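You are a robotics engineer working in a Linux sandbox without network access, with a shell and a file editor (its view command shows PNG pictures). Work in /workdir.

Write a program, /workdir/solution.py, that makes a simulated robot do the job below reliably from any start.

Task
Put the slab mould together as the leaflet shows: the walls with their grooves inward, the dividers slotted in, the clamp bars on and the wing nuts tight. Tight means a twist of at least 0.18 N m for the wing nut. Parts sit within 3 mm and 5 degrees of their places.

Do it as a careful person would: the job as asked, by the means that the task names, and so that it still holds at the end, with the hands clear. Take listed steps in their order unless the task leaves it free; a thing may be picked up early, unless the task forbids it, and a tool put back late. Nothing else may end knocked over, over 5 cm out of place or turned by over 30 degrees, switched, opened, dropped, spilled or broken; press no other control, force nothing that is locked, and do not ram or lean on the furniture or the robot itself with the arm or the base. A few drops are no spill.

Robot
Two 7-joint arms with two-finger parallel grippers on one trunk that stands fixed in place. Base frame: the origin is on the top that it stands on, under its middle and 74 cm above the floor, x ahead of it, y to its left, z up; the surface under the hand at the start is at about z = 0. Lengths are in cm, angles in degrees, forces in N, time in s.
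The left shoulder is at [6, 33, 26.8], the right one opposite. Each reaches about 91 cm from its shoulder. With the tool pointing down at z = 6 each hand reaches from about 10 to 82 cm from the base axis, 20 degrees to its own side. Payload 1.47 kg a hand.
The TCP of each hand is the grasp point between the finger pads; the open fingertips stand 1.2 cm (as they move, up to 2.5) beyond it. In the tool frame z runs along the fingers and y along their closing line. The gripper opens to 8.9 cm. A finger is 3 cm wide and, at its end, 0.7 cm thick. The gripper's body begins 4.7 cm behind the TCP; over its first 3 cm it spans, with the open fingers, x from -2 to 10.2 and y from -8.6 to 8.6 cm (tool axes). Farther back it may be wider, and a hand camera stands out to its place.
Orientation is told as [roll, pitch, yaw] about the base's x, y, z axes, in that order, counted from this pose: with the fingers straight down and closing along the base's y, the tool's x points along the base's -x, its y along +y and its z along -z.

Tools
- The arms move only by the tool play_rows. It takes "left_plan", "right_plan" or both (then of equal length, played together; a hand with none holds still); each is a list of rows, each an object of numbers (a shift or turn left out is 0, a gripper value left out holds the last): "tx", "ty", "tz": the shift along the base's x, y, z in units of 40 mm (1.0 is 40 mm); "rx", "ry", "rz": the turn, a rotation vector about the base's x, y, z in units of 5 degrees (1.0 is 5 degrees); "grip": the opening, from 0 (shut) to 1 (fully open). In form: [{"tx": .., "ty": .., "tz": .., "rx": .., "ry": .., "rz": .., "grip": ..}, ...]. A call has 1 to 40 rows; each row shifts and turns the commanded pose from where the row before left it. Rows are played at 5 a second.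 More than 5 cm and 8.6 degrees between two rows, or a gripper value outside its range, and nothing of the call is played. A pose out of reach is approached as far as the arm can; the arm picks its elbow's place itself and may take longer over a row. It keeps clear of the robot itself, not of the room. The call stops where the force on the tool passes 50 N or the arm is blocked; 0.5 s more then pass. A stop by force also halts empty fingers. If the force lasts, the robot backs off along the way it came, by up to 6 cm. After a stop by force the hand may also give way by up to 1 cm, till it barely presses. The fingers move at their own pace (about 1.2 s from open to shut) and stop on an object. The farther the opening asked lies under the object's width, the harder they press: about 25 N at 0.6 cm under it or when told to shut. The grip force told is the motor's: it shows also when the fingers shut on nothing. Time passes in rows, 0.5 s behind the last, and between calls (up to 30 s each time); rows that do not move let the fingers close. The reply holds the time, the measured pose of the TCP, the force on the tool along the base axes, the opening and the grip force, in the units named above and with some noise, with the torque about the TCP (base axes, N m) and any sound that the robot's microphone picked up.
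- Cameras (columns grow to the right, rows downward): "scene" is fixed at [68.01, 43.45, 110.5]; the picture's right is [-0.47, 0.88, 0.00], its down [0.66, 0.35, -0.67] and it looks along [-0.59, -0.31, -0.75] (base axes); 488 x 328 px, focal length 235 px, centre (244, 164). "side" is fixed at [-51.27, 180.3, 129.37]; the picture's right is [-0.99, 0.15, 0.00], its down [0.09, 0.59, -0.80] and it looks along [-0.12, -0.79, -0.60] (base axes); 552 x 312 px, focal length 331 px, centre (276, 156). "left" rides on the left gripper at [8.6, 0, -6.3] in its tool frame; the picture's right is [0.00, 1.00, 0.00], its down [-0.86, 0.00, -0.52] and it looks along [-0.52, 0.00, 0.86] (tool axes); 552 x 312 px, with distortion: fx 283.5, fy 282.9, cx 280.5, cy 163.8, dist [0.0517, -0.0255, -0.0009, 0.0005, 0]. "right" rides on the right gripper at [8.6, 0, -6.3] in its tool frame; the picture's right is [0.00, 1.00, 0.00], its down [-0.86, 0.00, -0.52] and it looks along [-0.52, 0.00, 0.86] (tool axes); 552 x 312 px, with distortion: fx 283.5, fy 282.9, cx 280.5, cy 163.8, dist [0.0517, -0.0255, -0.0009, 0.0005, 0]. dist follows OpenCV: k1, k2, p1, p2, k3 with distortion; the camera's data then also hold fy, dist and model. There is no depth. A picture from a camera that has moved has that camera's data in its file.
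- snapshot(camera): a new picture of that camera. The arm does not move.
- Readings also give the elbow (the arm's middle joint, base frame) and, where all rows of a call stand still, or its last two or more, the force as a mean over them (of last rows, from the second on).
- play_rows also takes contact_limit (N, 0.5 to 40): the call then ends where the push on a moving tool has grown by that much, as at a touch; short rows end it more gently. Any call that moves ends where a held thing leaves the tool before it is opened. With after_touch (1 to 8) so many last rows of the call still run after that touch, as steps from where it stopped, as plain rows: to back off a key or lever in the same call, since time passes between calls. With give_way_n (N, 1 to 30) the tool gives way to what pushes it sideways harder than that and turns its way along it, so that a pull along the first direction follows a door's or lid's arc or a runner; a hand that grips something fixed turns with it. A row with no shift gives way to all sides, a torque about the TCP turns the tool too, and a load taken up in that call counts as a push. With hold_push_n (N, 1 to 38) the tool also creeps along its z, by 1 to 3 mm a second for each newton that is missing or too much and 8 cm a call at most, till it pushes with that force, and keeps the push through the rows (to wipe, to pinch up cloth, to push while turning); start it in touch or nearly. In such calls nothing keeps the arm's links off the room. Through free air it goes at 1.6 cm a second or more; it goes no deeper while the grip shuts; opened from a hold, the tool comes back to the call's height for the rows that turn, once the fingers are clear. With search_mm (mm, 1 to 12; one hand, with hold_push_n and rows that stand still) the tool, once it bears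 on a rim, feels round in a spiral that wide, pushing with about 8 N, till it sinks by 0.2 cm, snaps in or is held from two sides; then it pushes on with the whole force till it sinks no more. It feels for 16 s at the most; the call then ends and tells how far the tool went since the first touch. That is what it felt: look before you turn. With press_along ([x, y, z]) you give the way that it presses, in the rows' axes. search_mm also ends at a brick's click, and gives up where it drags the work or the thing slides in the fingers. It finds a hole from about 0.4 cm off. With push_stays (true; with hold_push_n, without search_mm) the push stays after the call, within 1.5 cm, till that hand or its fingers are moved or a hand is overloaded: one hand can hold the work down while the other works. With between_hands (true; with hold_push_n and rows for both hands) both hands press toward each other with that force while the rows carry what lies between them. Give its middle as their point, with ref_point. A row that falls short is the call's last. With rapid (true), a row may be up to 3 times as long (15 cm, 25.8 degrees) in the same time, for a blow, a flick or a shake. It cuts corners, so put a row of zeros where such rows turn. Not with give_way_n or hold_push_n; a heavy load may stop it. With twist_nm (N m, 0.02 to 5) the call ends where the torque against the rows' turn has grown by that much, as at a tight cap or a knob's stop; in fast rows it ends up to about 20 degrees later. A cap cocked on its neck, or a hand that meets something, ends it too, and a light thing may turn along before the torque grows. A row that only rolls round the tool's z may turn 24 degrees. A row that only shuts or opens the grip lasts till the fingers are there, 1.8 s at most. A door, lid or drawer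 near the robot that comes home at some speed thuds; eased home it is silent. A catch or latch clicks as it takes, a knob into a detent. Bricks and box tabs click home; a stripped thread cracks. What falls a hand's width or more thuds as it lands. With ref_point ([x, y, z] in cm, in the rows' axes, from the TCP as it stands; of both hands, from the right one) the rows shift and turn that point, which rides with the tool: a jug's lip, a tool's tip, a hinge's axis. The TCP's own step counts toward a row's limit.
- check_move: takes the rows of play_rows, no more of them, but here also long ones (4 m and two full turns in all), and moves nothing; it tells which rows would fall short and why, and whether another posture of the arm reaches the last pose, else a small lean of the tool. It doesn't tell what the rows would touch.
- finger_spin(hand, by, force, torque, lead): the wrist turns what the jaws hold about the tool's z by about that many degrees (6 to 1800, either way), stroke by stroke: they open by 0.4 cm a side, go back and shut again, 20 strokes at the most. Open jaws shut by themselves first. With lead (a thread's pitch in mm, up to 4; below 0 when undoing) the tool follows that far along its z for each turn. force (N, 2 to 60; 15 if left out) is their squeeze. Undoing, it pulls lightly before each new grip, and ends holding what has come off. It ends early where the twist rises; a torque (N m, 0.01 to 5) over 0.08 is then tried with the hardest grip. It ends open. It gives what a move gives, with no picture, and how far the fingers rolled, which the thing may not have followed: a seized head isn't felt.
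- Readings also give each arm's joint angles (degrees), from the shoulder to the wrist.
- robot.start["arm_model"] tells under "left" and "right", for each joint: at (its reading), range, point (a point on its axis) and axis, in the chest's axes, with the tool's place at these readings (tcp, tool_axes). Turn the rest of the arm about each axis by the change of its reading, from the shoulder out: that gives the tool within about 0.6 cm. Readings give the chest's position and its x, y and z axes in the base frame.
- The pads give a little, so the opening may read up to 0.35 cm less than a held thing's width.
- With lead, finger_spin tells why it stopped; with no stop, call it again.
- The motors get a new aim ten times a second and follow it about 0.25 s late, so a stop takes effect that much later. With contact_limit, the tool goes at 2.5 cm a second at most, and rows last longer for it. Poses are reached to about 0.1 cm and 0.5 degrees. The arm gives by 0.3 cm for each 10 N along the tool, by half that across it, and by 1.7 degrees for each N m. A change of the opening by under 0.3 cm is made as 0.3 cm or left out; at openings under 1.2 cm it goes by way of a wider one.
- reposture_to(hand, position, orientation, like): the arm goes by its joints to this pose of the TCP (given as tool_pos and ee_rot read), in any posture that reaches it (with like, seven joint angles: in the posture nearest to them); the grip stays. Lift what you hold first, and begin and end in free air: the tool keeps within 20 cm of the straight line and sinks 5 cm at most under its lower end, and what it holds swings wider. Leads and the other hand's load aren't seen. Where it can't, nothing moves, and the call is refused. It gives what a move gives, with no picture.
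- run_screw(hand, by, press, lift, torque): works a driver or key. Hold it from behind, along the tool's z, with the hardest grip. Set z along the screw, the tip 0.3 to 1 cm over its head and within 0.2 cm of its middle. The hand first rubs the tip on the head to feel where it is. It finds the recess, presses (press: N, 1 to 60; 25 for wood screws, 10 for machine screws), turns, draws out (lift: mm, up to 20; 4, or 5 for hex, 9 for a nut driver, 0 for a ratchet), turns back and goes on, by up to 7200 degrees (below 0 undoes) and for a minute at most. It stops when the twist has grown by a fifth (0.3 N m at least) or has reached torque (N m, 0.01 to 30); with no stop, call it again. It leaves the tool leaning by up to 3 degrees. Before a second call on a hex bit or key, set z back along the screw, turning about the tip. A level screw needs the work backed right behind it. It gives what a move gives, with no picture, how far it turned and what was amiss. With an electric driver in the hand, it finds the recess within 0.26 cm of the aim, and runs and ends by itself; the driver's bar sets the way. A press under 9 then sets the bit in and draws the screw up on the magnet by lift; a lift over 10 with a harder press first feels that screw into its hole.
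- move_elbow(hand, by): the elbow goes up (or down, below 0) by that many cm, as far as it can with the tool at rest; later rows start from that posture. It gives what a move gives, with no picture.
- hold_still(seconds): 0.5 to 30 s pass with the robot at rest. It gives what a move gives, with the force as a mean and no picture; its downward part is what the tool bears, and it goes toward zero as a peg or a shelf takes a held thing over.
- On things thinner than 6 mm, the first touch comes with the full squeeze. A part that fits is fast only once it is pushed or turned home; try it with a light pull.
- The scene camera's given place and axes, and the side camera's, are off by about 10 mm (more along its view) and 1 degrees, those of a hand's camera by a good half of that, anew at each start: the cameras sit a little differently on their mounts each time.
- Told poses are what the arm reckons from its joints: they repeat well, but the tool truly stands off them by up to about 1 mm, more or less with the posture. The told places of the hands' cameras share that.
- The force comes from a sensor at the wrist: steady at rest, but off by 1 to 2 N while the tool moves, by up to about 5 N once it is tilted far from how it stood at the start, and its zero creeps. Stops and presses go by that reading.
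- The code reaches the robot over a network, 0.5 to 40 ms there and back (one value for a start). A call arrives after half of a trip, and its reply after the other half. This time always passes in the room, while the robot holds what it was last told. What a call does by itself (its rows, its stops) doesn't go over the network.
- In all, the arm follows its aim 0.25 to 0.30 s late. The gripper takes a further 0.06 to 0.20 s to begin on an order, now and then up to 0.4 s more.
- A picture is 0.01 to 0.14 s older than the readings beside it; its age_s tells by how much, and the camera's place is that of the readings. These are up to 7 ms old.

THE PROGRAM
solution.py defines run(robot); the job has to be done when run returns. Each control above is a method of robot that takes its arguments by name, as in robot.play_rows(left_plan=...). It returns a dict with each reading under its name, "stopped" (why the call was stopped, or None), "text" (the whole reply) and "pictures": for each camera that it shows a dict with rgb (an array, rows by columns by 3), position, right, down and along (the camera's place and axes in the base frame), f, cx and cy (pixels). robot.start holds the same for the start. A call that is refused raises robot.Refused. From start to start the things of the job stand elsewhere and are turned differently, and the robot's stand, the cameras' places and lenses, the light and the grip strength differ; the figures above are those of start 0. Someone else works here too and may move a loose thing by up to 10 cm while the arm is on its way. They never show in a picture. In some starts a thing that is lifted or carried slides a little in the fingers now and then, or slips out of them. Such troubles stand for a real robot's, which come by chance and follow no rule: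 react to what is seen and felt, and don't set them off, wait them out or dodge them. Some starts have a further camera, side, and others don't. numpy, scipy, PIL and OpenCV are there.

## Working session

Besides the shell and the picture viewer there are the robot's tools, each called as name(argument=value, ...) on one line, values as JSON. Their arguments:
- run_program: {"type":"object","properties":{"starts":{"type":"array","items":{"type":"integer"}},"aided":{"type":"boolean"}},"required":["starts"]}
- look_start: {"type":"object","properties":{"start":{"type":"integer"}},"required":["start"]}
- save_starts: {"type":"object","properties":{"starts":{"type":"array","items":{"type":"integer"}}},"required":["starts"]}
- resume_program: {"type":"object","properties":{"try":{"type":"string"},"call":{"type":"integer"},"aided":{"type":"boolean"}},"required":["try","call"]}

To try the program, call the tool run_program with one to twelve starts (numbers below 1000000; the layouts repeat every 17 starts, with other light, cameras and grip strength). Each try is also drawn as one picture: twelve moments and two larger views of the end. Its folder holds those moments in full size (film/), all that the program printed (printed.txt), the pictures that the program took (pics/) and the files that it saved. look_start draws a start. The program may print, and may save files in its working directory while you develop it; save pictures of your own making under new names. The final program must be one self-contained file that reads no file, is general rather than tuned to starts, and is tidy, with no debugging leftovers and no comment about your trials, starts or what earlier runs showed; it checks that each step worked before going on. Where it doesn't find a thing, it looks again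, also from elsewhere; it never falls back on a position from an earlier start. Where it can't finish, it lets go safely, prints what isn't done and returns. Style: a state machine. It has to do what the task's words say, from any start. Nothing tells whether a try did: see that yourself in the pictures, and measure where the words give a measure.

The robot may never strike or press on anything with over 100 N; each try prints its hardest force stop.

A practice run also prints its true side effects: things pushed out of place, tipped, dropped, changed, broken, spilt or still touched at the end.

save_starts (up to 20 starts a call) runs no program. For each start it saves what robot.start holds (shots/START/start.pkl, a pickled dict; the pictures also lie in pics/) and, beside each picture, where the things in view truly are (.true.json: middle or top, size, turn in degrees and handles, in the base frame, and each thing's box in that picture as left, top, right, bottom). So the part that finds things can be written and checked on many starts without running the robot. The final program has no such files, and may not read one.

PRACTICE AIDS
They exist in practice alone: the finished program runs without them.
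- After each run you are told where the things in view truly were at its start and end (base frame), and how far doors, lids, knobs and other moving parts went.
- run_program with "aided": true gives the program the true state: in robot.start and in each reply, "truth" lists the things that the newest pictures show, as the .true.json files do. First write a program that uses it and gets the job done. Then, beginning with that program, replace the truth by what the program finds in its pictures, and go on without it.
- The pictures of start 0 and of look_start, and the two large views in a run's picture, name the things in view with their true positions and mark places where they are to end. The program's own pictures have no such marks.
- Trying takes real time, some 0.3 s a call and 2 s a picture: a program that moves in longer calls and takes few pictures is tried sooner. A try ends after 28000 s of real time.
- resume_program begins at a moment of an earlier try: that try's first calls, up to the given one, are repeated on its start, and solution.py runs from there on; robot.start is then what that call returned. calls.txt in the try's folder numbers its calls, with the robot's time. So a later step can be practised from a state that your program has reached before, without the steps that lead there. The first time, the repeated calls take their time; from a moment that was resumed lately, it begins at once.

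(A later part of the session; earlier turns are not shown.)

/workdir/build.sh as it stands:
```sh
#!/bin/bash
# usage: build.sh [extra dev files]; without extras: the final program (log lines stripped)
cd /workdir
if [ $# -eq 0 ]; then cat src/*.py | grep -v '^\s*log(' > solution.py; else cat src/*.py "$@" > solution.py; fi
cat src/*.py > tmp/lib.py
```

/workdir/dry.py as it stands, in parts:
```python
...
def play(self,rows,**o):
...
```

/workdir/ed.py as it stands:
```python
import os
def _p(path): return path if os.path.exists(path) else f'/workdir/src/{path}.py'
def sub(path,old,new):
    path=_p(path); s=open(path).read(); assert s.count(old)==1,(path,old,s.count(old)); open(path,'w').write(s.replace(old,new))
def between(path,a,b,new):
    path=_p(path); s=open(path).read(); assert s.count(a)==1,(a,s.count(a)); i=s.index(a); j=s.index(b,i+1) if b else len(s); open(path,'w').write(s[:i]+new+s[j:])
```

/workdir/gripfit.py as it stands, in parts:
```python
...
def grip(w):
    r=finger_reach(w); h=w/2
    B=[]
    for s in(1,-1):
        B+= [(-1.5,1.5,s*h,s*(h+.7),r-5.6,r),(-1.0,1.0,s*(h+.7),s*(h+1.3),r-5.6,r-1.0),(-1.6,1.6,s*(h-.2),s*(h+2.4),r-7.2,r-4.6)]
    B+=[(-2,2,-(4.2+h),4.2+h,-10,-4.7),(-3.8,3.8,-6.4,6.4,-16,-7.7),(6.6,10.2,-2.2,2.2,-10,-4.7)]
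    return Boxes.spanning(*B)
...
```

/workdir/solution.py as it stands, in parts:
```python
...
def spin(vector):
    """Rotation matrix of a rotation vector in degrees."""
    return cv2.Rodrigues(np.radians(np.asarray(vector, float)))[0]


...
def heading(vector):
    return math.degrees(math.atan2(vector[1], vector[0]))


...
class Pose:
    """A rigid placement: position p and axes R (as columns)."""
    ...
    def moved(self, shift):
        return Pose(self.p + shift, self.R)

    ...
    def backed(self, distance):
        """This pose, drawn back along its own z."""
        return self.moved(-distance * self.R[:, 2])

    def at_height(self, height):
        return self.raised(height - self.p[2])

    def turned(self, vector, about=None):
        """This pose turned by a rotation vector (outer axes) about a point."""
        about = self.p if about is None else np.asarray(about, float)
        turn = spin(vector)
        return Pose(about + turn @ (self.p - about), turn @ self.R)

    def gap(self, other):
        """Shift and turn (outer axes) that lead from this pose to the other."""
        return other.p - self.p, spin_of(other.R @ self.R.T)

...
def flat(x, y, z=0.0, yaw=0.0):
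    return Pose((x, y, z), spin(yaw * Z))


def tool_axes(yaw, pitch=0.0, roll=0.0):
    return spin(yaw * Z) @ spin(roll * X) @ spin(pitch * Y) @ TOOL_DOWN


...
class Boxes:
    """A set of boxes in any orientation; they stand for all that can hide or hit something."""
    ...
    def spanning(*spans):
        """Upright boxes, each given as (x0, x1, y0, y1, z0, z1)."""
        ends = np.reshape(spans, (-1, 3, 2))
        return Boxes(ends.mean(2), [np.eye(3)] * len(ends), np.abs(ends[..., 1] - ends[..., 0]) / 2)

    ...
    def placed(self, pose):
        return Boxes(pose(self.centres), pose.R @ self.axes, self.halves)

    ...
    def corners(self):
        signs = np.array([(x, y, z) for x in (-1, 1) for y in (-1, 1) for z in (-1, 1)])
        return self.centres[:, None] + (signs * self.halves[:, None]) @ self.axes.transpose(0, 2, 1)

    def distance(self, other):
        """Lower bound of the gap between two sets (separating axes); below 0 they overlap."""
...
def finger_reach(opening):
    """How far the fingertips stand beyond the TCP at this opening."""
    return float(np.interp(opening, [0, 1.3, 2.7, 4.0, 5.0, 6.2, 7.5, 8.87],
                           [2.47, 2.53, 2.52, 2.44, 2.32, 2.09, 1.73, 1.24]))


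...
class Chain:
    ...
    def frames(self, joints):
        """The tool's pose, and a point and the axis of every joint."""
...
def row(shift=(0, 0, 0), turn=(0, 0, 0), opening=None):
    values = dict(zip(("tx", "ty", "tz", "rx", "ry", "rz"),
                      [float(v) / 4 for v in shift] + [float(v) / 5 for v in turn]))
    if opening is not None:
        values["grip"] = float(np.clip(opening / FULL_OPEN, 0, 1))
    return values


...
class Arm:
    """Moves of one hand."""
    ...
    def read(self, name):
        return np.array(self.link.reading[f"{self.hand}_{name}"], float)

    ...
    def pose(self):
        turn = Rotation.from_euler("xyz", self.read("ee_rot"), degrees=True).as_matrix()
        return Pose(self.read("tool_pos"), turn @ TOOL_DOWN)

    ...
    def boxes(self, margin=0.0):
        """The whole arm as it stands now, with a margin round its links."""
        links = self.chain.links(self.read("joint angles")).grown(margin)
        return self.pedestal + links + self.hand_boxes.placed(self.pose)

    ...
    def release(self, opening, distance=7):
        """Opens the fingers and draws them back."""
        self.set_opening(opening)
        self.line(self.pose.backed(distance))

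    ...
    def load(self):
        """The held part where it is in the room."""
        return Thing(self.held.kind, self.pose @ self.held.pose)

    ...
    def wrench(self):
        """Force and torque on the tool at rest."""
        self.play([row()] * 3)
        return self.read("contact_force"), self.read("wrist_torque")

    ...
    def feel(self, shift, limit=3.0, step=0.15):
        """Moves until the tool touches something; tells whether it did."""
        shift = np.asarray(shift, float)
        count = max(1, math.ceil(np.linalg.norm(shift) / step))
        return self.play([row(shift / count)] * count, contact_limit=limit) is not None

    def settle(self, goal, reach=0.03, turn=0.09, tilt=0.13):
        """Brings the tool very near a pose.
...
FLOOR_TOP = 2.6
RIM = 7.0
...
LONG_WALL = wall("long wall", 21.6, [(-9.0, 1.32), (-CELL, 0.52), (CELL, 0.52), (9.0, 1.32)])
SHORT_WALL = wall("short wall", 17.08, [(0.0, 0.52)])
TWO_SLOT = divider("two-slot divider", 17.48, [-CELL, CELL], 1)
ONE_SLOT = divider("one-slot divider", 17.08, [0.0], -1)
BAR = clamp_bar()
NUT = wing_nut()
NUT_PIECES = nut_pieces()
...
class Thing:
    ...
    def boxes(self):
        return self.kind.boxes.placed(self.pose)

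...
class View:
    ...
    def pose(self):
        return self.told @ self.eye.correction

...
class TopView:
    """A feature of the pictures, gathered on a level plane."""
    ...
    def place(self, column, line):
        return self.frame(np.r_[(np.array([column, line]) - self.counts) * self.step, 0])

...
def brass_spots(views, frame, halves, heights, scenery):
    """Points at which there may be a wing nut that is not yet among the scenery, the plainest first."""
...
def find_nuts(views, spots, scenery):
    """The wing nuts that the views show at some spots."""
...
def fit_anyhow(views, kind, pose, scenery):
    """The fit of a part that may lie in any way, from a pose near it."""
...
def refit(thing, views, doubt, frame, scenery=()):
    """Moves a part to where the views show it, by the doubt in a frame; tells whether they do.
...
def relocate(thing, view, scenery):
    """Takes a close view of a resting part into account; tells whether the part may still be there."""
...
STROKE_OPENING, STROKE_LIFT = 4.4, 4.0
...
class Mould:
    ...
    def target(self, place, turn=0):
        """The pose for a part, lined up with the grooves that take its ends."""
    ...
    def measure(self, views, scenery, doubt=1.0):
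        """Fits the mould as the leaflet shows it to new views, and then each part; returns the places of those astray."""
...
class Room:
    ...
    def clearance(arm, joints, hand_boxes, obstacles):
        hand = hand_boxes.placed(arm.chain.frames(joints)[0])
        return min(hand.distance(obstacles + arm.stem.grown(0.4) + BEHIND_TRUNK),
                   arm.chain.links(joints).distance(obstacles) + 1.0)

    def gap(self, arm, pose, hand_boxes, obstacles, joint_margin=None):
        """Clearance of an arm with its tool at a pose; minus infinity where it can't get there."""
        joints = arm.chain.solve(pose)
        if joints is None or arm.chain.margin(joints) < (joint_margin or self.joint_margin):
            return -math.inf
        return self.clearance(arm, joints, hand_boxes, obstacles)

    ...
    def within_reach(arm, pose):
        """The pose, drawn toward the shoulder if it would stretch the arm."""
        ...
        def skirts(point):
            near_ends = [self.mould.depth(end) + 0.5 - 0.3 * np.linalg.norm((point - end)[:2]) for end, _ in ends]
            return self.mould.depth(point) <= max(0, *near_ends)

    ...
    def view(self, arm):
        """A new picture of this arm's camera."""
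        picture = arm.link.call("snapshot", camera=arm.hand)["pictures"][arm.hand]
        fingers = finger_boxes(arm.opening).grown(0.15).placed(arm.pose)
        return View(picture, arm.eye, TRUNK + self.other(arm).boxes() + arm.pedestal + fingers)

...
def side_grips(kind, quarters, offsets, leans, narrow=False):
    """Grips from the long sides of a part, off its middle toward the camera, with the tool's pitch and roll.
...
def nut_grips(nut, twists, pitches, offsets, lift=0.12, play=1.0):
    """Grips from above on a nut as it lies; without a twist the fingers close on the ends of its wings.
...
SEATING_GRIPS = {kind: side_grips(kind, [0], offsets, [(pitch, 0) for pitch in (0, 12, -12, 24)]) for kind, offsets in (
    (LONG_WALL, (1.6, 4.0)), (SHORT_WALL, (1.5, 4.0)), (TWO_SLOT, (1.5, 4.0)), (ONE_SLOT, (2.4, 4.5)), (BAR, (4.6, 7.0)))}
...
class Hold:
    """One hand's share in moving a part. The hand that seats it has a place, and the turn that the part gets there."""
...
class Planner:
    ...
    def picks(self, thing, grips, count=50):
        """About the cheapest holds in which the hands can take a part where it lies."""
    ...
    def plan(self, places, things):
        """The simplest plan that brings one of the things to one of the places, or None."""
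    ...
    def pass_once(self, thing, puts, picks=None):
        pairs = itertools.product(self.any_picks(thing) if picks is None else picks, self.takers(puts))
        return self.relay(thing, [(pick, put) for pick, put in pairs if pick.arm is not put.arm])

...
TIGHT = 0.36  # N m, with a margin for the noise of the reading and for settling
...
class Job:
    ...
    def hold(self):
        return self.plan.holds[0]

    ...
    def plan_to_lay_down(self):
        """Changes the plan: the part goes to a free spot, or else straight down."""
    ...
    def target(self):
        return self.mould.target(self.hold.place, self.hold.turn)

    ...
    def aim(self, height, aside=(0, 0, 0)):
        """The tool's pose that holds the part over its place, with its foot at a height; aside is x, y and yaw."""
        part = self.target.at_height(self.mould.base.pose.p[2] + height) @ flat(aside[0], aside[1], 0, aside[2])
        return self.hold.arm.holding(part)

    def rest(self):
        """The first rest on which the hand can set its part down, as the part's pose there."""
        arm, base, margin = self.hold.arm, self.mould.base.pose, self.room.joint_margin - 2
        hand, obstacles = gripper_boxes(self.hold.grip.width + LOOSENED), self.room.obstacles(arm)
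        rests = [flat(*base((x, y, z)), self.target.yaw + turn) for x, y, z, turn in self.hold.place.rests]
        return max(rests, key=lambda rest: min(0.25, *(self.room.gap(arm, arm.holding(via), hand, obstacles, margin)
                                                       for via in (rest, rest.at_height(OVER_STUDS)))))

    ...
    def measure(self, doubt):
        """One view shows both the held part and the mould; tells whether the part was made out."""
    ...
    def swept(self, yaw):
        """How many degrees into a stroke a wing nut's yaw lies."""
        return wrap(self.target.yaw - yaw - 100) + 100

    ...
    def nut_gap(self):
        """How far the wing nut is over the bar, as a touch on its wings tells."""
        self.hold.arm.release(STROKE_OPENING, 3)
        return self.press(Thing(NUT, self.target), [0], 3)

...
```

```bash
cd /workdir; sed -e 's/array(\(\[[^]]*\]\))/\1/g; s/  */ /g' runs/042_start92/out.txt | grep -v -E "^[0-9]+ False *$" | cut -c1-190
```

```text
start right [ 39.96 -33.47 4.54] [-0.1 -0.2 90.4] [ -4.5 -2.5 3.8 155.8 0.7 26.6 88.2] F [-2.3 0.5 0.1] T [-0.21 0.13 -0.01] w 0.8 27.8
([-2.4, 0.5, 0.3], [-0.2 , 0.12, 0. ])
 right [ 39.97 -33.47 4.54] [ 0.3 -0.2 90.4] [ -4.5 -2.3 3.8 155.4 0.7 27.2 88.3] F [-6.7 0.3 1.6] T [-0.15 0.21 0.04] w 0.8 28.0
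 right [ 40.23 -33.47 4.52] [ 0.4 -0.1 90.4] [ -4.6 -1.8 3.8 154.8 0.5 27.4 88.4] F [-7.5 1.5 2. ] T [-0.15 0.18 -0.01] w 0.8 28.0
 right [ 40.48 -33.5 4.52] [ 0.4 -0.2 90.3] [ -4.6 -1.3 3.8 154.2 0.6 27.5 88.3] F [-7.1 2. 1.5] T [-0.2 0.2 -0.03] w 0.8 27.9
 right [ 40.9 -33.5 4.47] [ 0.3 -0.2 90.3] [ -4.6 -0.6 3.8 153.5 0.4 27.3 88.4] F [-5.8 0.5 0.6] T [0.03 0.16 0.05] w 0.8 28.2
 right [ 41.13 -33.52 4.47] [ 0.3 -0.2 90.4] [ -4.6 -0.2 3.8 153. 0.4 27.5 88.5] F [-6.9 0.8 2. ] T [-0.05 0.18 0.02] w 0.8 28.0
 right [ 41.37 -33.52 4.47] [ 0.4 -0.1 90.3] [ -4.6 0.2 3.7 152.5 0.3 27.7 88.6] F [-8.4 0.7 2.8] T [-0.18 0.18 -0.05] w 0.8 27.4
 right [ 41.74 -33.49 4.5 ] [ 0.4 -0.1 90.3] [ -4.6 0.8 3.7 151.8 0.1 27.8 88.7] F [-8. 0.2 2.2] T [-0.22 0.2 -0.04] w 0.8 28.3
 right [ 42.1 -33.5 4.47] [ 0.3 -0.1 90.3] [ -4.6 1.3 3.7 151.1 0.1 27.8 88.8] F [-14.1 1.6 20.6] T [-0.63 -0.11 -0.19] w 0.8 28.1
 right [ 42.37 -33.48 4.46] [ 0.2 -0.1 90.3] [ -4.5 1.7 3.7 150.7 -0.1 27.9 88.9] F [-6.3 -0.1 1.8] T [-0.22 0.06 -0.02] w 0.8 27.9
 right [ 42.77 -33.48 4.46] [ 0.1 -0.1 90.3] [ -4.5 2.3 3.7 149.9 -0.1 27.9 88.9] F [-6.6 0.7 1.5] T [-0.14 0.12 -0.07] w 0.8 27.8
 right [ 43.02 -33.47 4.47] [ 0.2 -0.1 90.3] [ -4.5 2.7 3.7 149.4 -0.2 28.1 89. ] F [-6.3 -0.1 0.9] T [-0.05 0.15 0. ] w 0.8 28.2
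 right [ 43.27 -33.49 4.46] [ 0.2 -0.1 90.3] [ -4.5 3.1 3.7 148.8 -0.2 28.2 89. ] F [-6.5 0.5 2.2] T [-0.16 0.12 -0.02] w 0.8 27.7
 right [ 43.64 -33.47 4.5 ] [-0.1 -0.1 90.4] [ -4.5 3.6 3.7 148.3 -0.2 28. 89. ] F [-1.6 0.9 0.4] T [-0.25 0.14 -0.12] w 0.8 27.9
 right [ 43.95 -33.5 4.49] [ 0.1 -0.2 90.4] [ -4.5 4.1 3.7 147.5 -0.2 28.5 88.9] F [-6.4 0.8 1. ] T [-0.16 0.16 -0.03] w 0.8 27.2
```

```bash
cd /workdir; for s in 86 87 99 101; do echo "######## $s"; grep -v -E "reposture|singles|notches|^ ?$|nut\?|brass|stray " runs/041_start$s/out.txt | sed -e 's/np.float64(\([^)]*\))/\1/g; s/array(\(\[[^]]*\]\))/\1/g; s/  */ /g; s/\[ /[/g; s/ ,/,/g; s/ \]/]/g' | grep -m1 -B13 -A7 TROUBLE | cut -c1-230; done
```

```text
######## 86
== look_around call 0 real 0 clock 0.0 shot 0
== calibrate call 26 real 31 clock 34.1 shot 10
 calibrate [0.3549629344372774, 0.9325490940138507] [60.307 -35.318 -0.033] 137.75364689035618 [[-0.022, -0.402, -0.049, -0.035, -0.384, 0.271], [0.12, -0.239, 0.29, -0.364, -0.468, 0.396]]
== survey call 65 real 96 clock 122.3 shot 19
 way right winding (2.0, False) 19
 TROUBLE the right hand did not arrive: it fell short
 from [27.2 -8.3 8.6 126.1 2. 62.1 17.] goal [34.436 -0.985 22.361] [48.409 -7.47 0. 125.897 0. 61.582 -70.812]
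 at right [34.81 -1.59 22.84] [0. 1.2 -66.2] [37.8 -8.6 8.8 126.2 2.7 61.7 -68.6] F [0.4 0.1 0.2] T [-0.01 0.04 0.] w 8.89 0.2
 right hand out of reach, approached as far as the arm can: row 1 (row 1: the arm would meet the other arm; short by 0.8 cm and 5.0 degrees)
 way right winding (2.0, False) 20
 standing long wall 0.82 0.93 0.96 [50.197 -20.655 0.774] -134.9
 standing long wall 0.82 0.95 0.76 [46.71 -17.137 0.769] -134.8
 standing short wall 0.86 0.95 0.83 [39.595 -10.098 0.738] -134.9
######## 87
 one-slot divider [0.006 0.011 -0.] -0.03
 clamp bar [0.039 -0.005 -0.] -0.08
 clamp bar [-0.029 -0.007 -0.] 0.07
== choose call 640 real 1210 clock 1113.0 shot 77
 plan wing nut [19.797 36.773 0.742] [('left', [0.391, 1.587, -0.849], [-0.166, -0.855, 0.491], 8.6, None, 0), ('right', [0., 0., 3.787], [0., 0., -1.], 0.1, [9., -11., 8.2], 210)] [[31.958, 28.857, 9.554]] None
== hover call 640 real 1212 clock 1113.0 shot 77
 refit nut q 0.78 1 ([0.06, 0.014, 0.], [-0., 0., -0.352])
 relocated [19.821 36.809 0.653] [0.043 0.024 -0.119] [-0.647 1.632 -1.032]
== reach_down call 649 real 1226 clock 1137.5 shot 78
 down True ([-0.027, 0.019, 0.179], [0., 0., -0.085])
 again ([-0.027, 0.029, 0.179], [0., 0., -0.085]) [0.6 -0.4 0.4]
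== pick_up call 653 real 1230 clock 1144.6 shot 78
 gripped 2.24 3.544787326088377 ([-0.297, -0.131, -0.231], [-0.05, 0.086, -0.185])
 TROUBLE the fingers missed the wing nut
== search_near call 656 real 1234 clock 1149.3 shot 78
 find wing nut [19.821 36.809 2.] [([19.36, 37.083, 0.714], [0.191, 0.922, -0.338])]
== choose call 671 real 1251 clock 1172.8 shot 82
 plan wing nut [19.36 37.083 0.714] [('left', [0.678, 3.366, -0.838], [-0.18, -0.748, 0.639], 4.9, None, 0)] [] None
== hover call 671 real 1269 clock 1172.8 shot 82
 refit nut q 0.79 1 ([0.076, 0.02, 0.001], [-0., 0., -0.228])
 relocated [19.437 37.101 0.641] [0.107 0.011 -0.153] [-1.245 4.411 -0.87]
######## 99
 turned 180.1 False deg -346 [-0.7 0. 1.1] [-0.07 0.03 -0.01] 0.35 
 regrip 15 0.35 ([-0.031, -0.074, -0.075], [-0.281, -0.413, 0.399]) [2. 1.2 1.4] 1955.7
 turned 179.6 False deg -167 [2.1 -2.2 1.5] [0.01 0.06 0.03] 0.35 
 regrip 15 0.35 ([-0.081, 0.036, 0.025], [-0.222, 0.029, 0.1]) [2.3 1.8 0.8] 1963.0
 turned 76.6 False deg -90 [0.4 0.2 0.9] [-0.08 0.01 0.03] 0.35 
 press wing nut [0.013 -0.009 4.575] -0.097 [-0.4 -0.1 1.6]
== choose call 1045 real 2231 clock 1974.3 shot 100
 plan wing nut [18.816 37.48 1.012] [('left', [-0.298, 1.48, -0.143], [0.329, -0.397, 0.857], 5.8, None, 0)] [] [34.593 -13.496 3.365]
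== hover call 1045 real 2240 clock 1974.3 shot 100
 refit nut q 0.78 1 ([0.034, 0.033, 0.], [-0., 0., -0.093])
 relocated [18.844 37.498 1.] [0.028 0.066 0.016] [-2.887 -0.549 0.951]
== reach_down call 1056 real 2263 clock 2010.8 shot 101
 down True ([-0.283, 0.043, -0.584], [-0.007, 0.2, 0.084])
 TROUBLE the fingers met something at the wing nut
== regroup call 1060 real 2268 clock 2017.6 shot 101
== choose call 1062 real 2271 clock 2022.7 shot 101
 plan wing nut [18.844 37.498 1.] [('left', [-0.527, 1.719, -1.215], [0.574, -0.655, 0.492], 10.1, None, 0)] [] [34.593 -13.496 3.365]
== hover call 1062 real 2280 clock 2022.7 shot 101
 refit nut q 0.78 1 ([-0.036, 0.056, -0.001], [-0., -0., -0.453])
 relocated [18.668 37.477 0.877] [-0.147 0.069 -0.103] [-3.916 0.442 3.551]
== reach_down call 1065 real 2288 clock 2035.5 shot 102
######## 101
== choose call 1130 real 2457 clock 2214.9 shot 109
== search_wide call 1130 real 2457 clock 2214.9 shot 109
 find wing nut [37.279 -32.103 2.] []
 find wing nut [13.28 -32.337 2.] [([2.31, -18.04, 0.471], [-0.017, 0.876, -0.482])]
== choose call 1180 real 2539 clock 2316.2 shot 124
 plan wing nut [2.31 -18.04 0.471] [('right', [2.876, 1.734, 0.095], [0.588, -0.709, 0.39], 4.2, None, 0)] [] None
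== hover call 1180 real 2559 clock 2316.2 shot 124
 refit nut q 0.85 1 ([0.029, -0.025, -0.002], [0., 0., 0.188])
 relocated [2.34 -18.085 0.431] [0.034 -0.048 -0.048] [0.829 0.019 0.395]
== reach_down call 1184 real 2578 clock 2342.6 shot 125
 down False ([-0.01, 0.043, 0.091], [0.14, 0.017, 0.38])
== push_part call 1186 real 2581 clock 2347.2 shot 125
 pushed False [1.234 1.574 0.] [1.24 1.607 -0.061] [-0.4 -1.4 0.6] 
 TROUBLE the wing nut had to be pushed free
== search_near call 1188 real 2585 clock 2351.0 shot 125
 find wing nut [3.574 -16.512 2.] [([3.034, -17.107, 0.599], [-0.166, 0.925, -0.341])]
== choose call 1200 real 2609 clock 2380.4 shot 129
 plan wing nut [3.034 -17.107 0.599] [('right', [-1.037, 2.01, 0.177], [0.538, -0.791, 0.292], 6.8, None, 0)] [] [35.828 -2.624 3.322]
== hover call 1200 real 2622 clock 2380.4 shot 129
 refit nut q 0.78 1 ([0.029, -0.033, -0.], [0., 0., 0.191])
 relocated [3.062 -17.157 0.553] [0.032 -0.049 -0.053] [0.178 0.325 0.194]
```

```bash
cd /workdir; cat > e2.py <<'E'
from ed import sub
sub('ga_grips','''        self.misses = self.troubles = 0
''','''        self.misses = self.troubles = 0
        self.sighted = False
''')
sub('h_job','''        seen = False
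        for _ in range(2):
            arm.settle(self.aim(place.entry + 0.5))
            seen = self.measure(0.09 if seen else 0.5)
''','''        self.plan.sighted = False
        for _ in range(2):
            arm.settle(self.aim(place.entry + 0.5))
            self.plan.sighted = self.measure(0.09 if self.plan.sighted else 0.5)
''')
sub('h_job','''        After a miss the tries are spread more widely; a wing nut that misses again is laid down and taken anew.
''','''        After a miss the tries are spread more widely. A part that misses again is laid down and taken anew,
        unless its place in the fingers has been seen.
''')
sub('h_job','''        if place.kind is NUT and misses:
            self.plan_to_lay_down()''','''        if misses and not self.plan.sighted:
            self.plan_to_lay_down()''')
sub('h_job','''        seen = load.kind is NUT or refit(load, [view], (doubt, 0.1, 0, 0, 0, 0.3), Pose(arm.pose.p, load.pose.R))
''','''        frame = Pose(arm.pose.p, load.pose.R)
        seen = load.kind is not NUT and refit(load, [view], (doubt, 0.1, 0, 0, 0, 0.3), frame)
''')
sub('h_job','''        arm.feel(shift, limit=25, step=0.3)
''','''        arm.feel(shift + 0.15 * Z, limit=25, step=0.3)
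''')
sub('h_job','''            if twist > TIGHT:
                arm.release(STROKE_OPENING, STROKE_LIFT)
''','''            if twist > TIGHT:
                print(f"A wing nut bears a twist of {twist:.2f} N m.")
                arm.release(STROKE_OPENING, STROKE_LIFT)
''')
E
PYTHONPATH=. python e2.py; ./build.sh; wc -l solution.py; awk 'length>120{print FILENAME": "FNR": "length}' src/*.py | wc -l; awk 'length>120{print FNR": "$0}' solution.py; python -m pyflakes solution.py 2>&1 | head
```

```text
2801 solution.py
45
239:     body = Boxes.spanning((-1.9, 1.9, 0.9 - knuckle, knuckle - 0.9, -5.6, -4.7), (-2.1, 2.1, -knuckle, knuckle, -9.0, -5.6),
674: NUT_POINTS = np.array([(a + b) / 2 for piece in NUT_PIECES for a, b in itertools.combinations_with_replacement(piece, 2)])
1101:             self.boxes += Boxes.spanning(*[(x - 0.75, x + 0.75, -half, half, 0, 1.1) for x in (-5.5, 5.5)]).placed(part.pose)
1158:         return float((np.minimum(shapes, self.gold) * near).sum() / max((np.maximum(shapes, self.gold) * near).sum(), 1))
1282:     """A list of one part that is not yet among the scenery, however it lies near a point or sits in a target; or none."""
1285:     plans = [TopView(views, feature, flat(*point[:2], height), (radius + 12,) * 2, 0.2) for height in np.arange(1, 13, 1.6)]
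1291:         seeds = [pose for pose in seeds if all(np.linalg.norm((pose.p - thing.middle)[:2]) > 1 for thing in scenery[1:])]
1297:     fits = [(score, fit_anyhow(views, kind, pose, scenery)) for score, pose in sorted(trials, key=lambda trial: -trial[0])[:6]]
1321:     The end of a long part has several edges, so other places along its length are tried too; they must fit clearly better.
1383:                    [(x, y, RIM, 0) for x in (0, 4, -4) for y in (8.9, -8.9)] + [(0, 0, FLOOR_TOP, turn) for turn in (45, -45)])],
1438:         """Fits the mould as the leaflet shows it to new views, and then each part; returns the places of those astray."""
1603:                 vias = [(self.within_reach(arm, via), least) for stretch, least in zip(route, leasts) for via in stretch]
1604:                 if all((not shy or skirts(via.p)) and self.gap(arm, via, hand, obstacles, 2) >= least for via, least in vias):
1623:                 return [(chain.frames(via)[0], self.clearance(arm, via, hand, obstacles)) for via in route] + [(goal, 0.0)]
1747:             cost = abs(pitch) / 8 + (pitch < 0) + abs(roll) / (3 if width > height else 5) + abs(offset - offsets[0]) / 3
1779:         tool = Pose(behind + aside * across, spin(lean * across) @ tool_axes(heading(way) + turn)).backed(finger_reach(0))
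1788:     """Places for shut fingertips on top of a part, from which they can drag it; on a nut they cover its highest point."""
1795:         spots, asides = [thing.middle + share * thing.kind.length * thing.pose.R[:, 0] for share in (0, 0.25, -0.25)], [(0, 0)]
1808:     (LONG_WALL, (1.6, 4.0)), (SHORT_WALL, (1.5, 4.0)), (TWO_SLOT, (1.5, 4.0)), (ONE_SLOT, (2.4, 4.5)), (BAR, (4.6, 7.0)))}
1888:             Hold(arm, grip, grip.cost + max(effort(arm, grip, place, (turn + more) % 360) for more in place.sweep), place, turn)
1892:         """What an attempt gives with caution; or else when it may go near a joint's limit or where other work may stand."""
1954:         return self.pass_once(nut, puts, self.picks(nut, nut_grips(nut, (0, 180), (0, 12, -12), (0, 0.5, -0.5, 0.9, -0.9))))
1962:         """The pose in which a hand lays a part down where either hand can take it from all sides; None if there is none."""
1966:             efforts = {arm: np.array([self.room.effort(arm, pose, 5.0, thing) for pose in poses]) for arm in self.room.arms}
1974:                     effort = self.room.effort(layer, pose, 6.0, thing) + 3 * layer.held.boxes.placed(pose).corners()[..., 2].min()
1985:             if min(thing.boxes.placed(Pose(step * way)).distance(around) for step in np.arange(distance, 0, -0.5)) > least:
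1990:                 options.append((cost - min(4, thing.boxes.distance(standing)) + self.room.chance.random(), way, distance))
1996:                 if all(self.room.effort(hold.arm, tool.moved(share * shift), 0, thing) < math.inf for share in (1, 0.7, 0.35)):
2178:         room.loose += find_nuts(self.views, brass_spots(self.views, self.bench, (65, 50), (0.9,), room.things), room.things)
2308:         thing.pose = self.target.at_height(self.target.p[2] + self.nut_gap() - 0.1).turned(-self.swept(thing.pose.yaw) * Z)
2323:         if not relocate(thing, self.room.view(arm), self.room.things) and (thing is not self.stray or self.setbacks < 3):
2600:         """Looks at the mould from all sides. A long wall astray is righted; any other part is put in anew if it can be."""
python3.13: No module named pyflakes
```

```bash
cd /workdir; cp solution.py tmp/before_wrap.py; cat > e2.py <<'E'
from ed import sub
sub('c_arm','''    body = Boxes.spanning((-1.9, 1.9, 0.9 - knuckle, knuckle - 0.9, -5.6, -4.7), (-2.1, 2.1, -knuckle, knuckle, -9.0, -5.6),
''','''    body = Boxes.spanning((-1.9, 1.9, 0.9 - knuckle, knuckle - 0.9, -5.6, -4.7),
                          (-2.1, 2.1, -knuckle, knuckle, -9.0, -5.6),
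''')
sub('d_parts','''NUT_POINTS = np.array([(a + b) / 2 for piece in NUT_PIECES for a, b in itertools.combinations_with_replacement(piece, 2)])
''','''NUT_POINTS = np.array([(a + b) / 2 for piece in NUT_PIECES
                       for a, b in itertools.combinations_with_replacement(piece, 2)])
''')
sub('f_find','''            self.boxes += Boxes.spanning(*[(x - 0.75, x + 0.75, -half, half, 0, 1.1) for x in (-5.5, 5.5)]).placed(part.pose)
''','''            pegs = [(x - 0.75, x + 0.75, -half, half, 0, 1.1) for x in (-5.5, 5.5)]
            self.boxes += Boxes.spanning(*pegs).placed(part.pose)
''')
sub('f_nuts','''        return float((np.minimum(shapes, self.gold) * near).sum() / max((np.maximum(shapes, self.gold) * near).sum(), 1))
''','''        both, either = np.minimum(shapes, self.gold) * near, np.maximum(shapes, self.gold) * near
        return float(both.sum() / max(either.sum(), 1))
''')
sub('f_strays','''"""A list of one part that is not yet among the scenery, however it lies near a point or sits in a target; or none."""''',
 '''"""A list of at most one part that is not yet among the scenery; it may lie anyhow, or sit in a target."""''')
sub('f_strays','''    plans = [TopView(views, feature, flat(*point[:2], height), (radius + 12,) * 2, 0.2) for height in np.arange(1, 13, 1.6)]
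''','''    plans = [TopView(views, feature, flat(*point[:2], height), (radius + 12,) * 2, 0.2)
             for height in np.arange(1, 13, 1.6)]
''')
sub('f_strays','''        seeds = [pose for pose in seeds if all(np.linalg.norm((pose.p - thing.middle)[:2]) > 1 for thing in scenery[1:])]
''','''        seeds = [pose for pose in seeds
                 if all(np.linalg.norm((pose.p - thing.middle)[:2]) > 1 for thing in scenery[1:])]
''')
sub('f_strays','''    fits = [(score, fit_anyhow(views, kind, pose, scenery)) for score, pose in sorted(trials, key=lambda trial: -trial[0])[:6]]
''','''    fits = [(score, fit_anyhow(views, kind, pose, scenery))
            for score, pose in sorted(trials, key=lambda trial: -trial[0])[:6]]
''')
sub('f_strays','''    The end of a long part has several edges, so other places along its length are tried too; they must fit clearly better.
''','''    The end of a long part has several edges, so other places along its length are tried too;
    they must fit clearly better.
''')
sub('fa_mould','''                   [(x, y, RIM, 0) for x in (0, 4, -4) for y in (8.9, -8.9)] + [(0, 0, FLOOR_TOP, turn) for turn in (45, -45)])],
''','''                   [(x, y, RIM, 0) for x in (0, 4, -4) for y in (8.9, -8.9)]
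                   + [(0, 0, FLOOR_TOP, turn) for turn in (45, -45)])],
''')
sub('fa_mould','''"""Fits the mould as the leaflet shows it to new views, and then each part; returns the places of those astray."""''',
 '''"""Fits the whole mould to new views, and then each part; returns the places of the parts that are astray."""''')
sub('g_room','''                vias = [(self.within_reach(arm, via), least) for stretch, least in zip(route, leasts) for via in stretch]
                if all((not shy or skirts(via.p)) and self.gap(arm, via, hand, obstacles, 2) >= least for via, least in vias):
''','''                vias = [(self.within_reach(arm, via), least)
                        for stretch, least in zip(route, leasts) for via in stretch]
                if all((not shy or skirts(via.p)) and self.gap(arm, via, hand, obstacles, 2) >= least
                       for via, least in vias):
''')
sub('g_room','''                return [(chain.frames(via)[0], self.clearance(arm, via, hand, obstacles)) for via in route] + [(goal, 0.0)]
''','''                vias = [(chain.frames(joints)[0], self.clearance(arm, joints, hand, obstacles)) for joints in route]
                return vias + [(goal, 0.0)]
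''')
sub('ga_grips','''            cost = abs(pitch) / 8 + (pitch < 0) + abs(roll) / (3 if width > height else 5) + abs(offset - offsets[0]) / 3
''','''            cost = (abs(pitch) / 8 + (pitch < 0) + abs(roll) / (3 if width > height else 5)
                    + abs(offset - offsets[0]) / 3)
''')
sub('ga_grips','''        tool = Pose(behind + aside * across, spin(lean * across) @ tool_axes(heading(way) + turn)).backed(finger_reach(0))
''','''        R = spin(lean * across) @ tool_axes(heading(way) + turn)
        tool = Pose(behind + aside * across, R).backed(finger_reach(0))
''')
sub('ga_grips','''"""Places for shut fingertips on top of a part, from which they can drag it; on a nut they cover its highest point."""''',
 '''"""Places for shut fingertips on a part, from which they can drag it; on a nut they cover its highest point."""''')
sub('ga_grips','''        spots, asides = [thing.middle + share * thing.kind.length * thing.pose.R[:, 0] for share in (0, 0.25, -0.25)], [(0, 0)]
''','''        spots = [thing.middle + share * thing.kind.length * thing.pose.R[:, 0] for share in (0, 0.25, -0.25)]
        asides = [(0, 0)]
''')
sub('ga_grips','''SEATING_GRIPS = {kind: side_grips(kind, [0], offsets, [(pitch, 0) for pitch in (0, 12, -12, 24)]) for kind, offsets in (
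    (LONG_WALL, (1.6, 4.0)), (SHORT_WALL, (1.5, 4.0)), (TWO_SLOT, (1.5, 4.0)), (ONE_SLOT, (2.4, 4.5)), (BAR, (4.6, 7.0)))}
''','''SEATING_GRIPS = {kind: side_grips(kind, [0], offsets, [(pitch, 0) for pitch in (0, 12, -12, 24)])
                 for kind, offsets in ((LONG_WALL, (1.6, 4.0)), (SHORT_WALL, (1.5, 4.0)), (TWO_SLOT, (1.5, 4.0)),
                                       (ONE_SLOT, (2.4, 4.5)), (BAR, (4.6, 7.0)))}
''')
sub('ga_grips','''            Hold(arm, grip, grip.cost + max(effort(arm, grip, place, (turn + more) % 360) for more in place.sweep), place, turn)
            for arm in self.room.arms for place in places for grip in SEATING_GRIPS[place.kind] for turn in place.turns)
''','''            Hold(arm, grip, grip.cost + max(effort(arm, grip, place, (turn + more) % 360) for more in place.sweep),
                 place, turn)
            for arm in self.room.arms for place in places for grip in SEATING_GRIPS[place.kind] for turn in place.turns)
''')
sub('ga_grips','''"""What an attempt gives with caution; or else when it may go near a joint's limit or where other work may stand."""''',
 '''"""What an attempt gives with caution; or else when it may go near a joint's limit or near other work."""''')
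sub('ga_grips','''        return self.pass_once(nut, puts, self.picks(nut, nut_grips(nut, (0, 180), (0, 12, -12), (0, 0.5, -0.5, 0.9, -0.9))))
''','''        grips = nut_grips(nut, (0, 180), (0, 12, -12), (0, 0.5, -0.5, 0.9, -0.9))
        return self.pass_once(nut, puts, self.picks(nut, grips))
''')
sub('ga_grips','''"""The pose in which a hand lays a part down where either hand can take it from all sides; None if there is none."""''',
 '''"""The pose in which a hand lays a part down where either hand can take it from all sides, or None."""''')
sub('ga_grips','''            efforts = {arm: np.array([self.room.effort(arm, pose, 5.0, thing) for pose in poses]) for arm in self.room.arms}
''','''            efforts = {arm: np.array([self.room.effort(arm, pose, 5.0, thing) for pose in poses])
                       for arm in self.room.arms}
''')
sub('ga_grips','''                    effort = self.room.effort(layer, pose, 6.0, thing) + 3 * layer.held.boxes.placed(pose).corners()[..., 2].min()
''','''                    lowest = layer.held.boxes.placed(pose).corners()[..., 2].min()
                    effort = self.room.effort(layer, pose, 6.0, thing) + 3 * lowest
''')
sub('ga_grips','''            if min(thing.boxes.placed(Pose(step * way)).distance(around) for step in np.arange(distance, 0, -0.5)) > least:
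''','''            steps = np.arange(distance, 0, -0.5)
            if min(thing.boxes.placed(Pose(step * way)).distance(around) for step in steps) > least:
''')
sub('ga_grips','''                options.append((cost - min(4, thing.boxes.distance(standing)) + self.room.chance.random(), way, distance))
''','''                cost -= min(4, thing.boxes.distance(standing))
                options.append((cost + self.room.chance.random(), way, distance))
''')
sub('ga_grips','''                if all(self.room.effort(hold.arm, tool.moved(share * shift), 0, thing) < math.inf for share in (1, 0.7, 0.35)):
''','''                if all(self.room.effort(hold.arm, tool.moved(share * shift), 0, thing) < math.inf
                       for share in (1, 0.7, 0.35)):
''')
sub('h_job','''        room.loose += find_nuts(self.views, brass_spots(self.views, self.bench, (65, 50), (0.9,), room.things), room.things)
''','''        spots = brass_spots(self.views, self.bench, (65, 50), (0.9,), room.things)
        room.loose += find_nuts(self.views, spots, room.things)
''')
sub('h_job','''        thing.pose = self.target.at_height(self.target.p[2] + self.nut_gap() - 0.1).turned(-self.swept(thing.pose.yaw) * Z)
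''','''        height = self.target.p[2] + self.nut_gap() - 0.1
        thing.pose = self.target.at_height(height).turned(-self.swept(thing.pose.yaw) * Z)
''')
sub('h_job','''        if not relocate(thing, self.room.view(arm), self.room.things) and (thing is not self.stray or self.setbacks < 3):
''','''        trusted = thing is self.stray and self.setbacks >= 3
        if not relocate(thing, self.room.view(arm), self.room.things) and not trusted:
''')
sub('h_job','''"""Looks at the mould from all sides. A long wall astray is righted; any other part is put in anew if it can be."""''',
 '''"""Looks at the mould from all sides. A long wall astray is righted; other parts are put in anew."""''')
E
PYTHONPATH=. python e2.py; ./build.sh; wc -l solution.py; awk 'length>120{print FNR": "$0}' solution.py; python -m py_compile solution.py && echo compiled; grep -n -E "log\(|said\(|open\(|pickle|truth|print\(" solution.py | cut -c1-170; grep -n -i -E "#.*|\"\"\".*(start|trial|earlier|run )" solution.py | cut -c1-170
```

```text
2827 solution.py
compiled
930:    return np.clip(low / (high + 5), 0.55, 0.85) + 0.1 * np.log(low + 20)
934:    return lambda colours: np.log(np.maximum(colours @ tint.astype(np.float32), 0) + 25)
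2288:        print(f"No {kind.name} was found.")
2756:                print(f"A wing nut bears a twist of {twist:.2f} N m.")
2768:        print(f"Setback: {trouble}.")
2813:        print("Not done: " + ", ".join(left) + "." if left else "The mould is put together.")
43:# ---------------------------------------------------------------- poses
127:# ---------------------------------------------------------------- boxes
211:# ---------------------------------------------------------------- arms
218:FOLDED = 179.0  # with the elbow bent further than this, the arm has to swing it out sideways
527:# ---------------------------------------------------------------- the parts
541:# Mixes of red, green and blue in which a top face is brighter than what lies beside it.
710:# ---------------------------------------------------------------- pictures
776:# ---------------------------------------------------------------- fitting edges
778:GLARE = 0.17  # pixels by which a bright face seems larger than it is
866:        """The same for the edges that run across, which alone tell the place lengthwise."""
918:# ---------------------------------------------------------------- finding things
1109:# ---------------------------------------------------------------- finding wing nuts
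1173:        """The nut's pose that fits best near a start; the doubt holds 3 shifts and 3 turns in a frame."""
1233:# ---------------------------------------------------------------- finding parts that have fallen or been moved
1236:    """The best pose near a start by a narrowing random search; the spread holds 3 shifts and 3 turns."""
1306:    if 0.45 < best.quality < 0.9:  # only some edges agree, so the part may lie rolled about one of them
1314:        overlap = 1.1 if min(group.quality, group.ends_quality) > 0.7 else 0.35  # it may have pushed its neighbour
1323:# ---------------------------------------------------------------- following a part whose pose is nearly known
1364:# ---------------------------------------------------------------- the mould
1474:# ---------------------------------------------------------------- keeping clear
1479:LEVERS = np.array([0.8, 0.9, 0, 0.7, 0.4, 0.5, 0.3])  # cm that the hand moves for a degree of each joint
1710:# ---------------------------------------------------------------- grips
1838:# ---------------------------------------------------------------- planning
2071:# ---------------------------------------------------------------- the job
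2083:TIGHT = 0.36  # N m, with a margin for the noise of the reading and for settling
2085:SLACK = 90  # degrees by which a wing nut first stays short of the bar
2086:AWKWARD = 7  # the cost of a pick that is not tried at once
2114:    # ------------------------------------------------------------ finding everything
2291:    # ------------------------------------------------------------ fetching a part
2483:    # ------------------------------------------------------------ putting it in its place
2576:            if place.kind is NUT and excess > 0.15:  # it has slid down between the pads
2672:    # ------------------------------------------------------------ the wing nuts
2764:    # ------------------------------------------------------------ setbacks and the end
```

```bash
cd /workdir; cat > unused.py <<'E'
import ast,collections,builtins
src=open('solution.py').read(); tree=ast.parse(src)
loads=collections.Counter()
for n in ast.walk(tree):
    if isinstance(n,ast.Name) and isinstance(n.ctx,ast.Load): loads[n.id]+=1
    if isinstance(n,ast.Attribute) and isinstance(n.ctx,ast.Load): loads[n.attr]+=1
defs=set()
for n in ast.walk(tree):
    if isinstance(n,(ast.FunctionDef,ast.ClassDef)):
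        defs.add(n.name)
        if not loads[n.name] and not n.name.startswith('__'): print('unused def',n.name,n.lineno)
    if isinstance(n,ast.Attribute) and isinstance(n.ctx,ast.Store) and not loads[n.attr]: print('unused attr',n.attr,n.lineno)
    if isinstance(n,ast.Name) and isinstance(n.ctx,ast.Store):
        defs.add(n.id)
        if not loads[n.id] and n.id!='_': print('unused name',n.id,n.lineno)
    if isinstance(n,ast.arg): defs.add(n.arg)
    if isinstance(n,(ast.Import,ast.ImportFrom)):
        for a in n.names:
            defs.add(a.asname or a.name)
            if not loads[a.asname or a.name]: print('unused import',a.name)
    if isinstance(n,ast.ExceptHandler) and n.name: defs.add(n.name)
for f in ast.walk(tree):
    if isinstance(f,ast.FunctionDef):
        st={n.id for n in ast.walk(f) if isinstance(n,ast.Name) and isinstance(n.ctx,ast.Store)}|{a.arg for a in f.args.args}
        ld={n.id for n in ast.walk(f) if isinstance(n,ast.Name) and isinstance(n.ctx,ast.Load)}
        for x in st-ld-{'_','self'}: print('unused local',f.name,x)
for n in ast.walk(tree):
    if isinstance(n,ast.Name) and isinstance(n.ctx,ast.Load) and n.id not in defs and not hasattr(builtins,n.id): print('undefined',n.id,n.lineno)
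import symtable
def walk(t,top):
    for s in t.get_symbols():
        if s.is_global() and s.is_referenced() and s.get_name() not in top and not hasattr(builtins,s.get_name()): print('undefined global',t.get_name(),s.get_name())
    for c in t.get_children(): walk(c,top)
t=symtable.symtable(src,'s','exec'); walk(t,{s.get_name() for s in t.get_symbols() if s.is_assigned() or s.is_imported() or s.is_namespace()})
E
python unused.py
```

```text
unused def wrench 481
unused name RESTING 874
```

```bash
cd /workdir; cat > e2.py <<'E'
from ed import sub
sub('c_arm','''    def wrench(self):
        """Force and torque on the tool at rest."""
        self.play([row()] * 3)
        return self.read("contact_force"), self.read("wrist_torque")

''','')
sub('e_camera','''RESTING = (1.0, 1.0, 0.0, 0.0, 0.0, 4.0)
''','')
sub('f_nuts','"""The nut\'s pose that fits best near a start; the doubt','"""The nut\'s pose that fits best near a given one; the doubt')
sub('f_strays','"""The best pose near a start by a narrowing random search;','"""The best pose near a given one, by a narrowing random search;')
E
PYTHONPATH=. python e2.py
cat >> devlog.py <<'E'
# reads only, so that the dev build makes the same calls as the final one
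Arm.wrench=lambda self:(self.read("contact_force"),self.read("wrist_torque"))
E
./build.sh; python unused.py; awk 'length>120{print FNR": "$0}' solution.py; python -m py_compile solution.py && echo compiled; cat dryall.sh; grep -n "tmp/lib\|import\|exec" dry.py | head
```

```text
compiled
#!/bin/bash
cd /workdir; L=${@:-$(seq 0 16)}
export OMP_NUM_THREADS=1 OPENBLAS_NUM_THREADS=1
echo $L | tr ' ' '\n' | xargs -P2 -I{} sh -c 'python dry.py {} > tmp/dry{}.txt 2>&1'
for n in $L; do grep -v "put together" tmp/dry$n.txt | tail -12 | cut -c1-260; done
2:from off import *
3:import off
```

```bash
cd /workdir; time ./dryall.sh 0 7 2>&1 | tail -30; ./build.sh; cp solution.py tmp/final_a.py; md5sum solution.py
```

```text
A wing nut bears a twist of 1.00 N m.
A wing nut bears a twist of 1.00 N m.
A wing nut bears a twist of 1.00 N m.
A wing nut bears a twist of 1.00 N m.
A wing nut bears a twist of 1.00 N m.
A wing nut bears a twist of 1.00 N m.
A wing nut bears a twist of 1.00 N m.
A wing nut bears a twist of 1.00 N m.
022_start0 lon:r0 lon:l0 sho:r0 sho:r2 two:l0 one:l0 one:l0 cla:r0 cla:r0 win:lr2 win:r*3 win:rl1 win:r*2 win:rl1 win:l*4 win:lr3 rows 4595 cpu 49
       lon0/2 lon0/2 sho0/3 sho0/3 two0/7 one0/5 one0/5 cla0/2 cla0/2 over [19, np.int64(0)]
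   SLOW choose 45
A wing nut bears a twist of 1.00 N m.
A wing nut bears a twist of 1.00 N m.
A wing nut bears a twist of 1.00 N m.
A wing nut bears a twist of 1.00 N m.
A wing nut bears a twist of 1.00 N m.
A wing nut bears a twist of 1.00 N m.
A wing nut bears a twist of 1.00 N m.
A wing nut bears a twist of 1.00 N m.
022_start7 slide[ 4.  0. -0.] lon:r1 lon:r5 sho:l1 sho:r1 two:r1 one:r1 one:r1 cla:r1 cla:rlr4 win:r0 win:rl6 win:lr10 win:r*8 win:lr3 rows 4112 cpu 87
       lon0/2 lon0/2 sho2/3 sho0/3 two0/7 one0/5 one0/5 cla0/2 cla0/2 over [16, np.int64(0)]
9bb99d8c00e815f8c370b9335c05d2bf  solution.py
real	1m27.795s
user	2m15.911s
sys	0m0.210s
```

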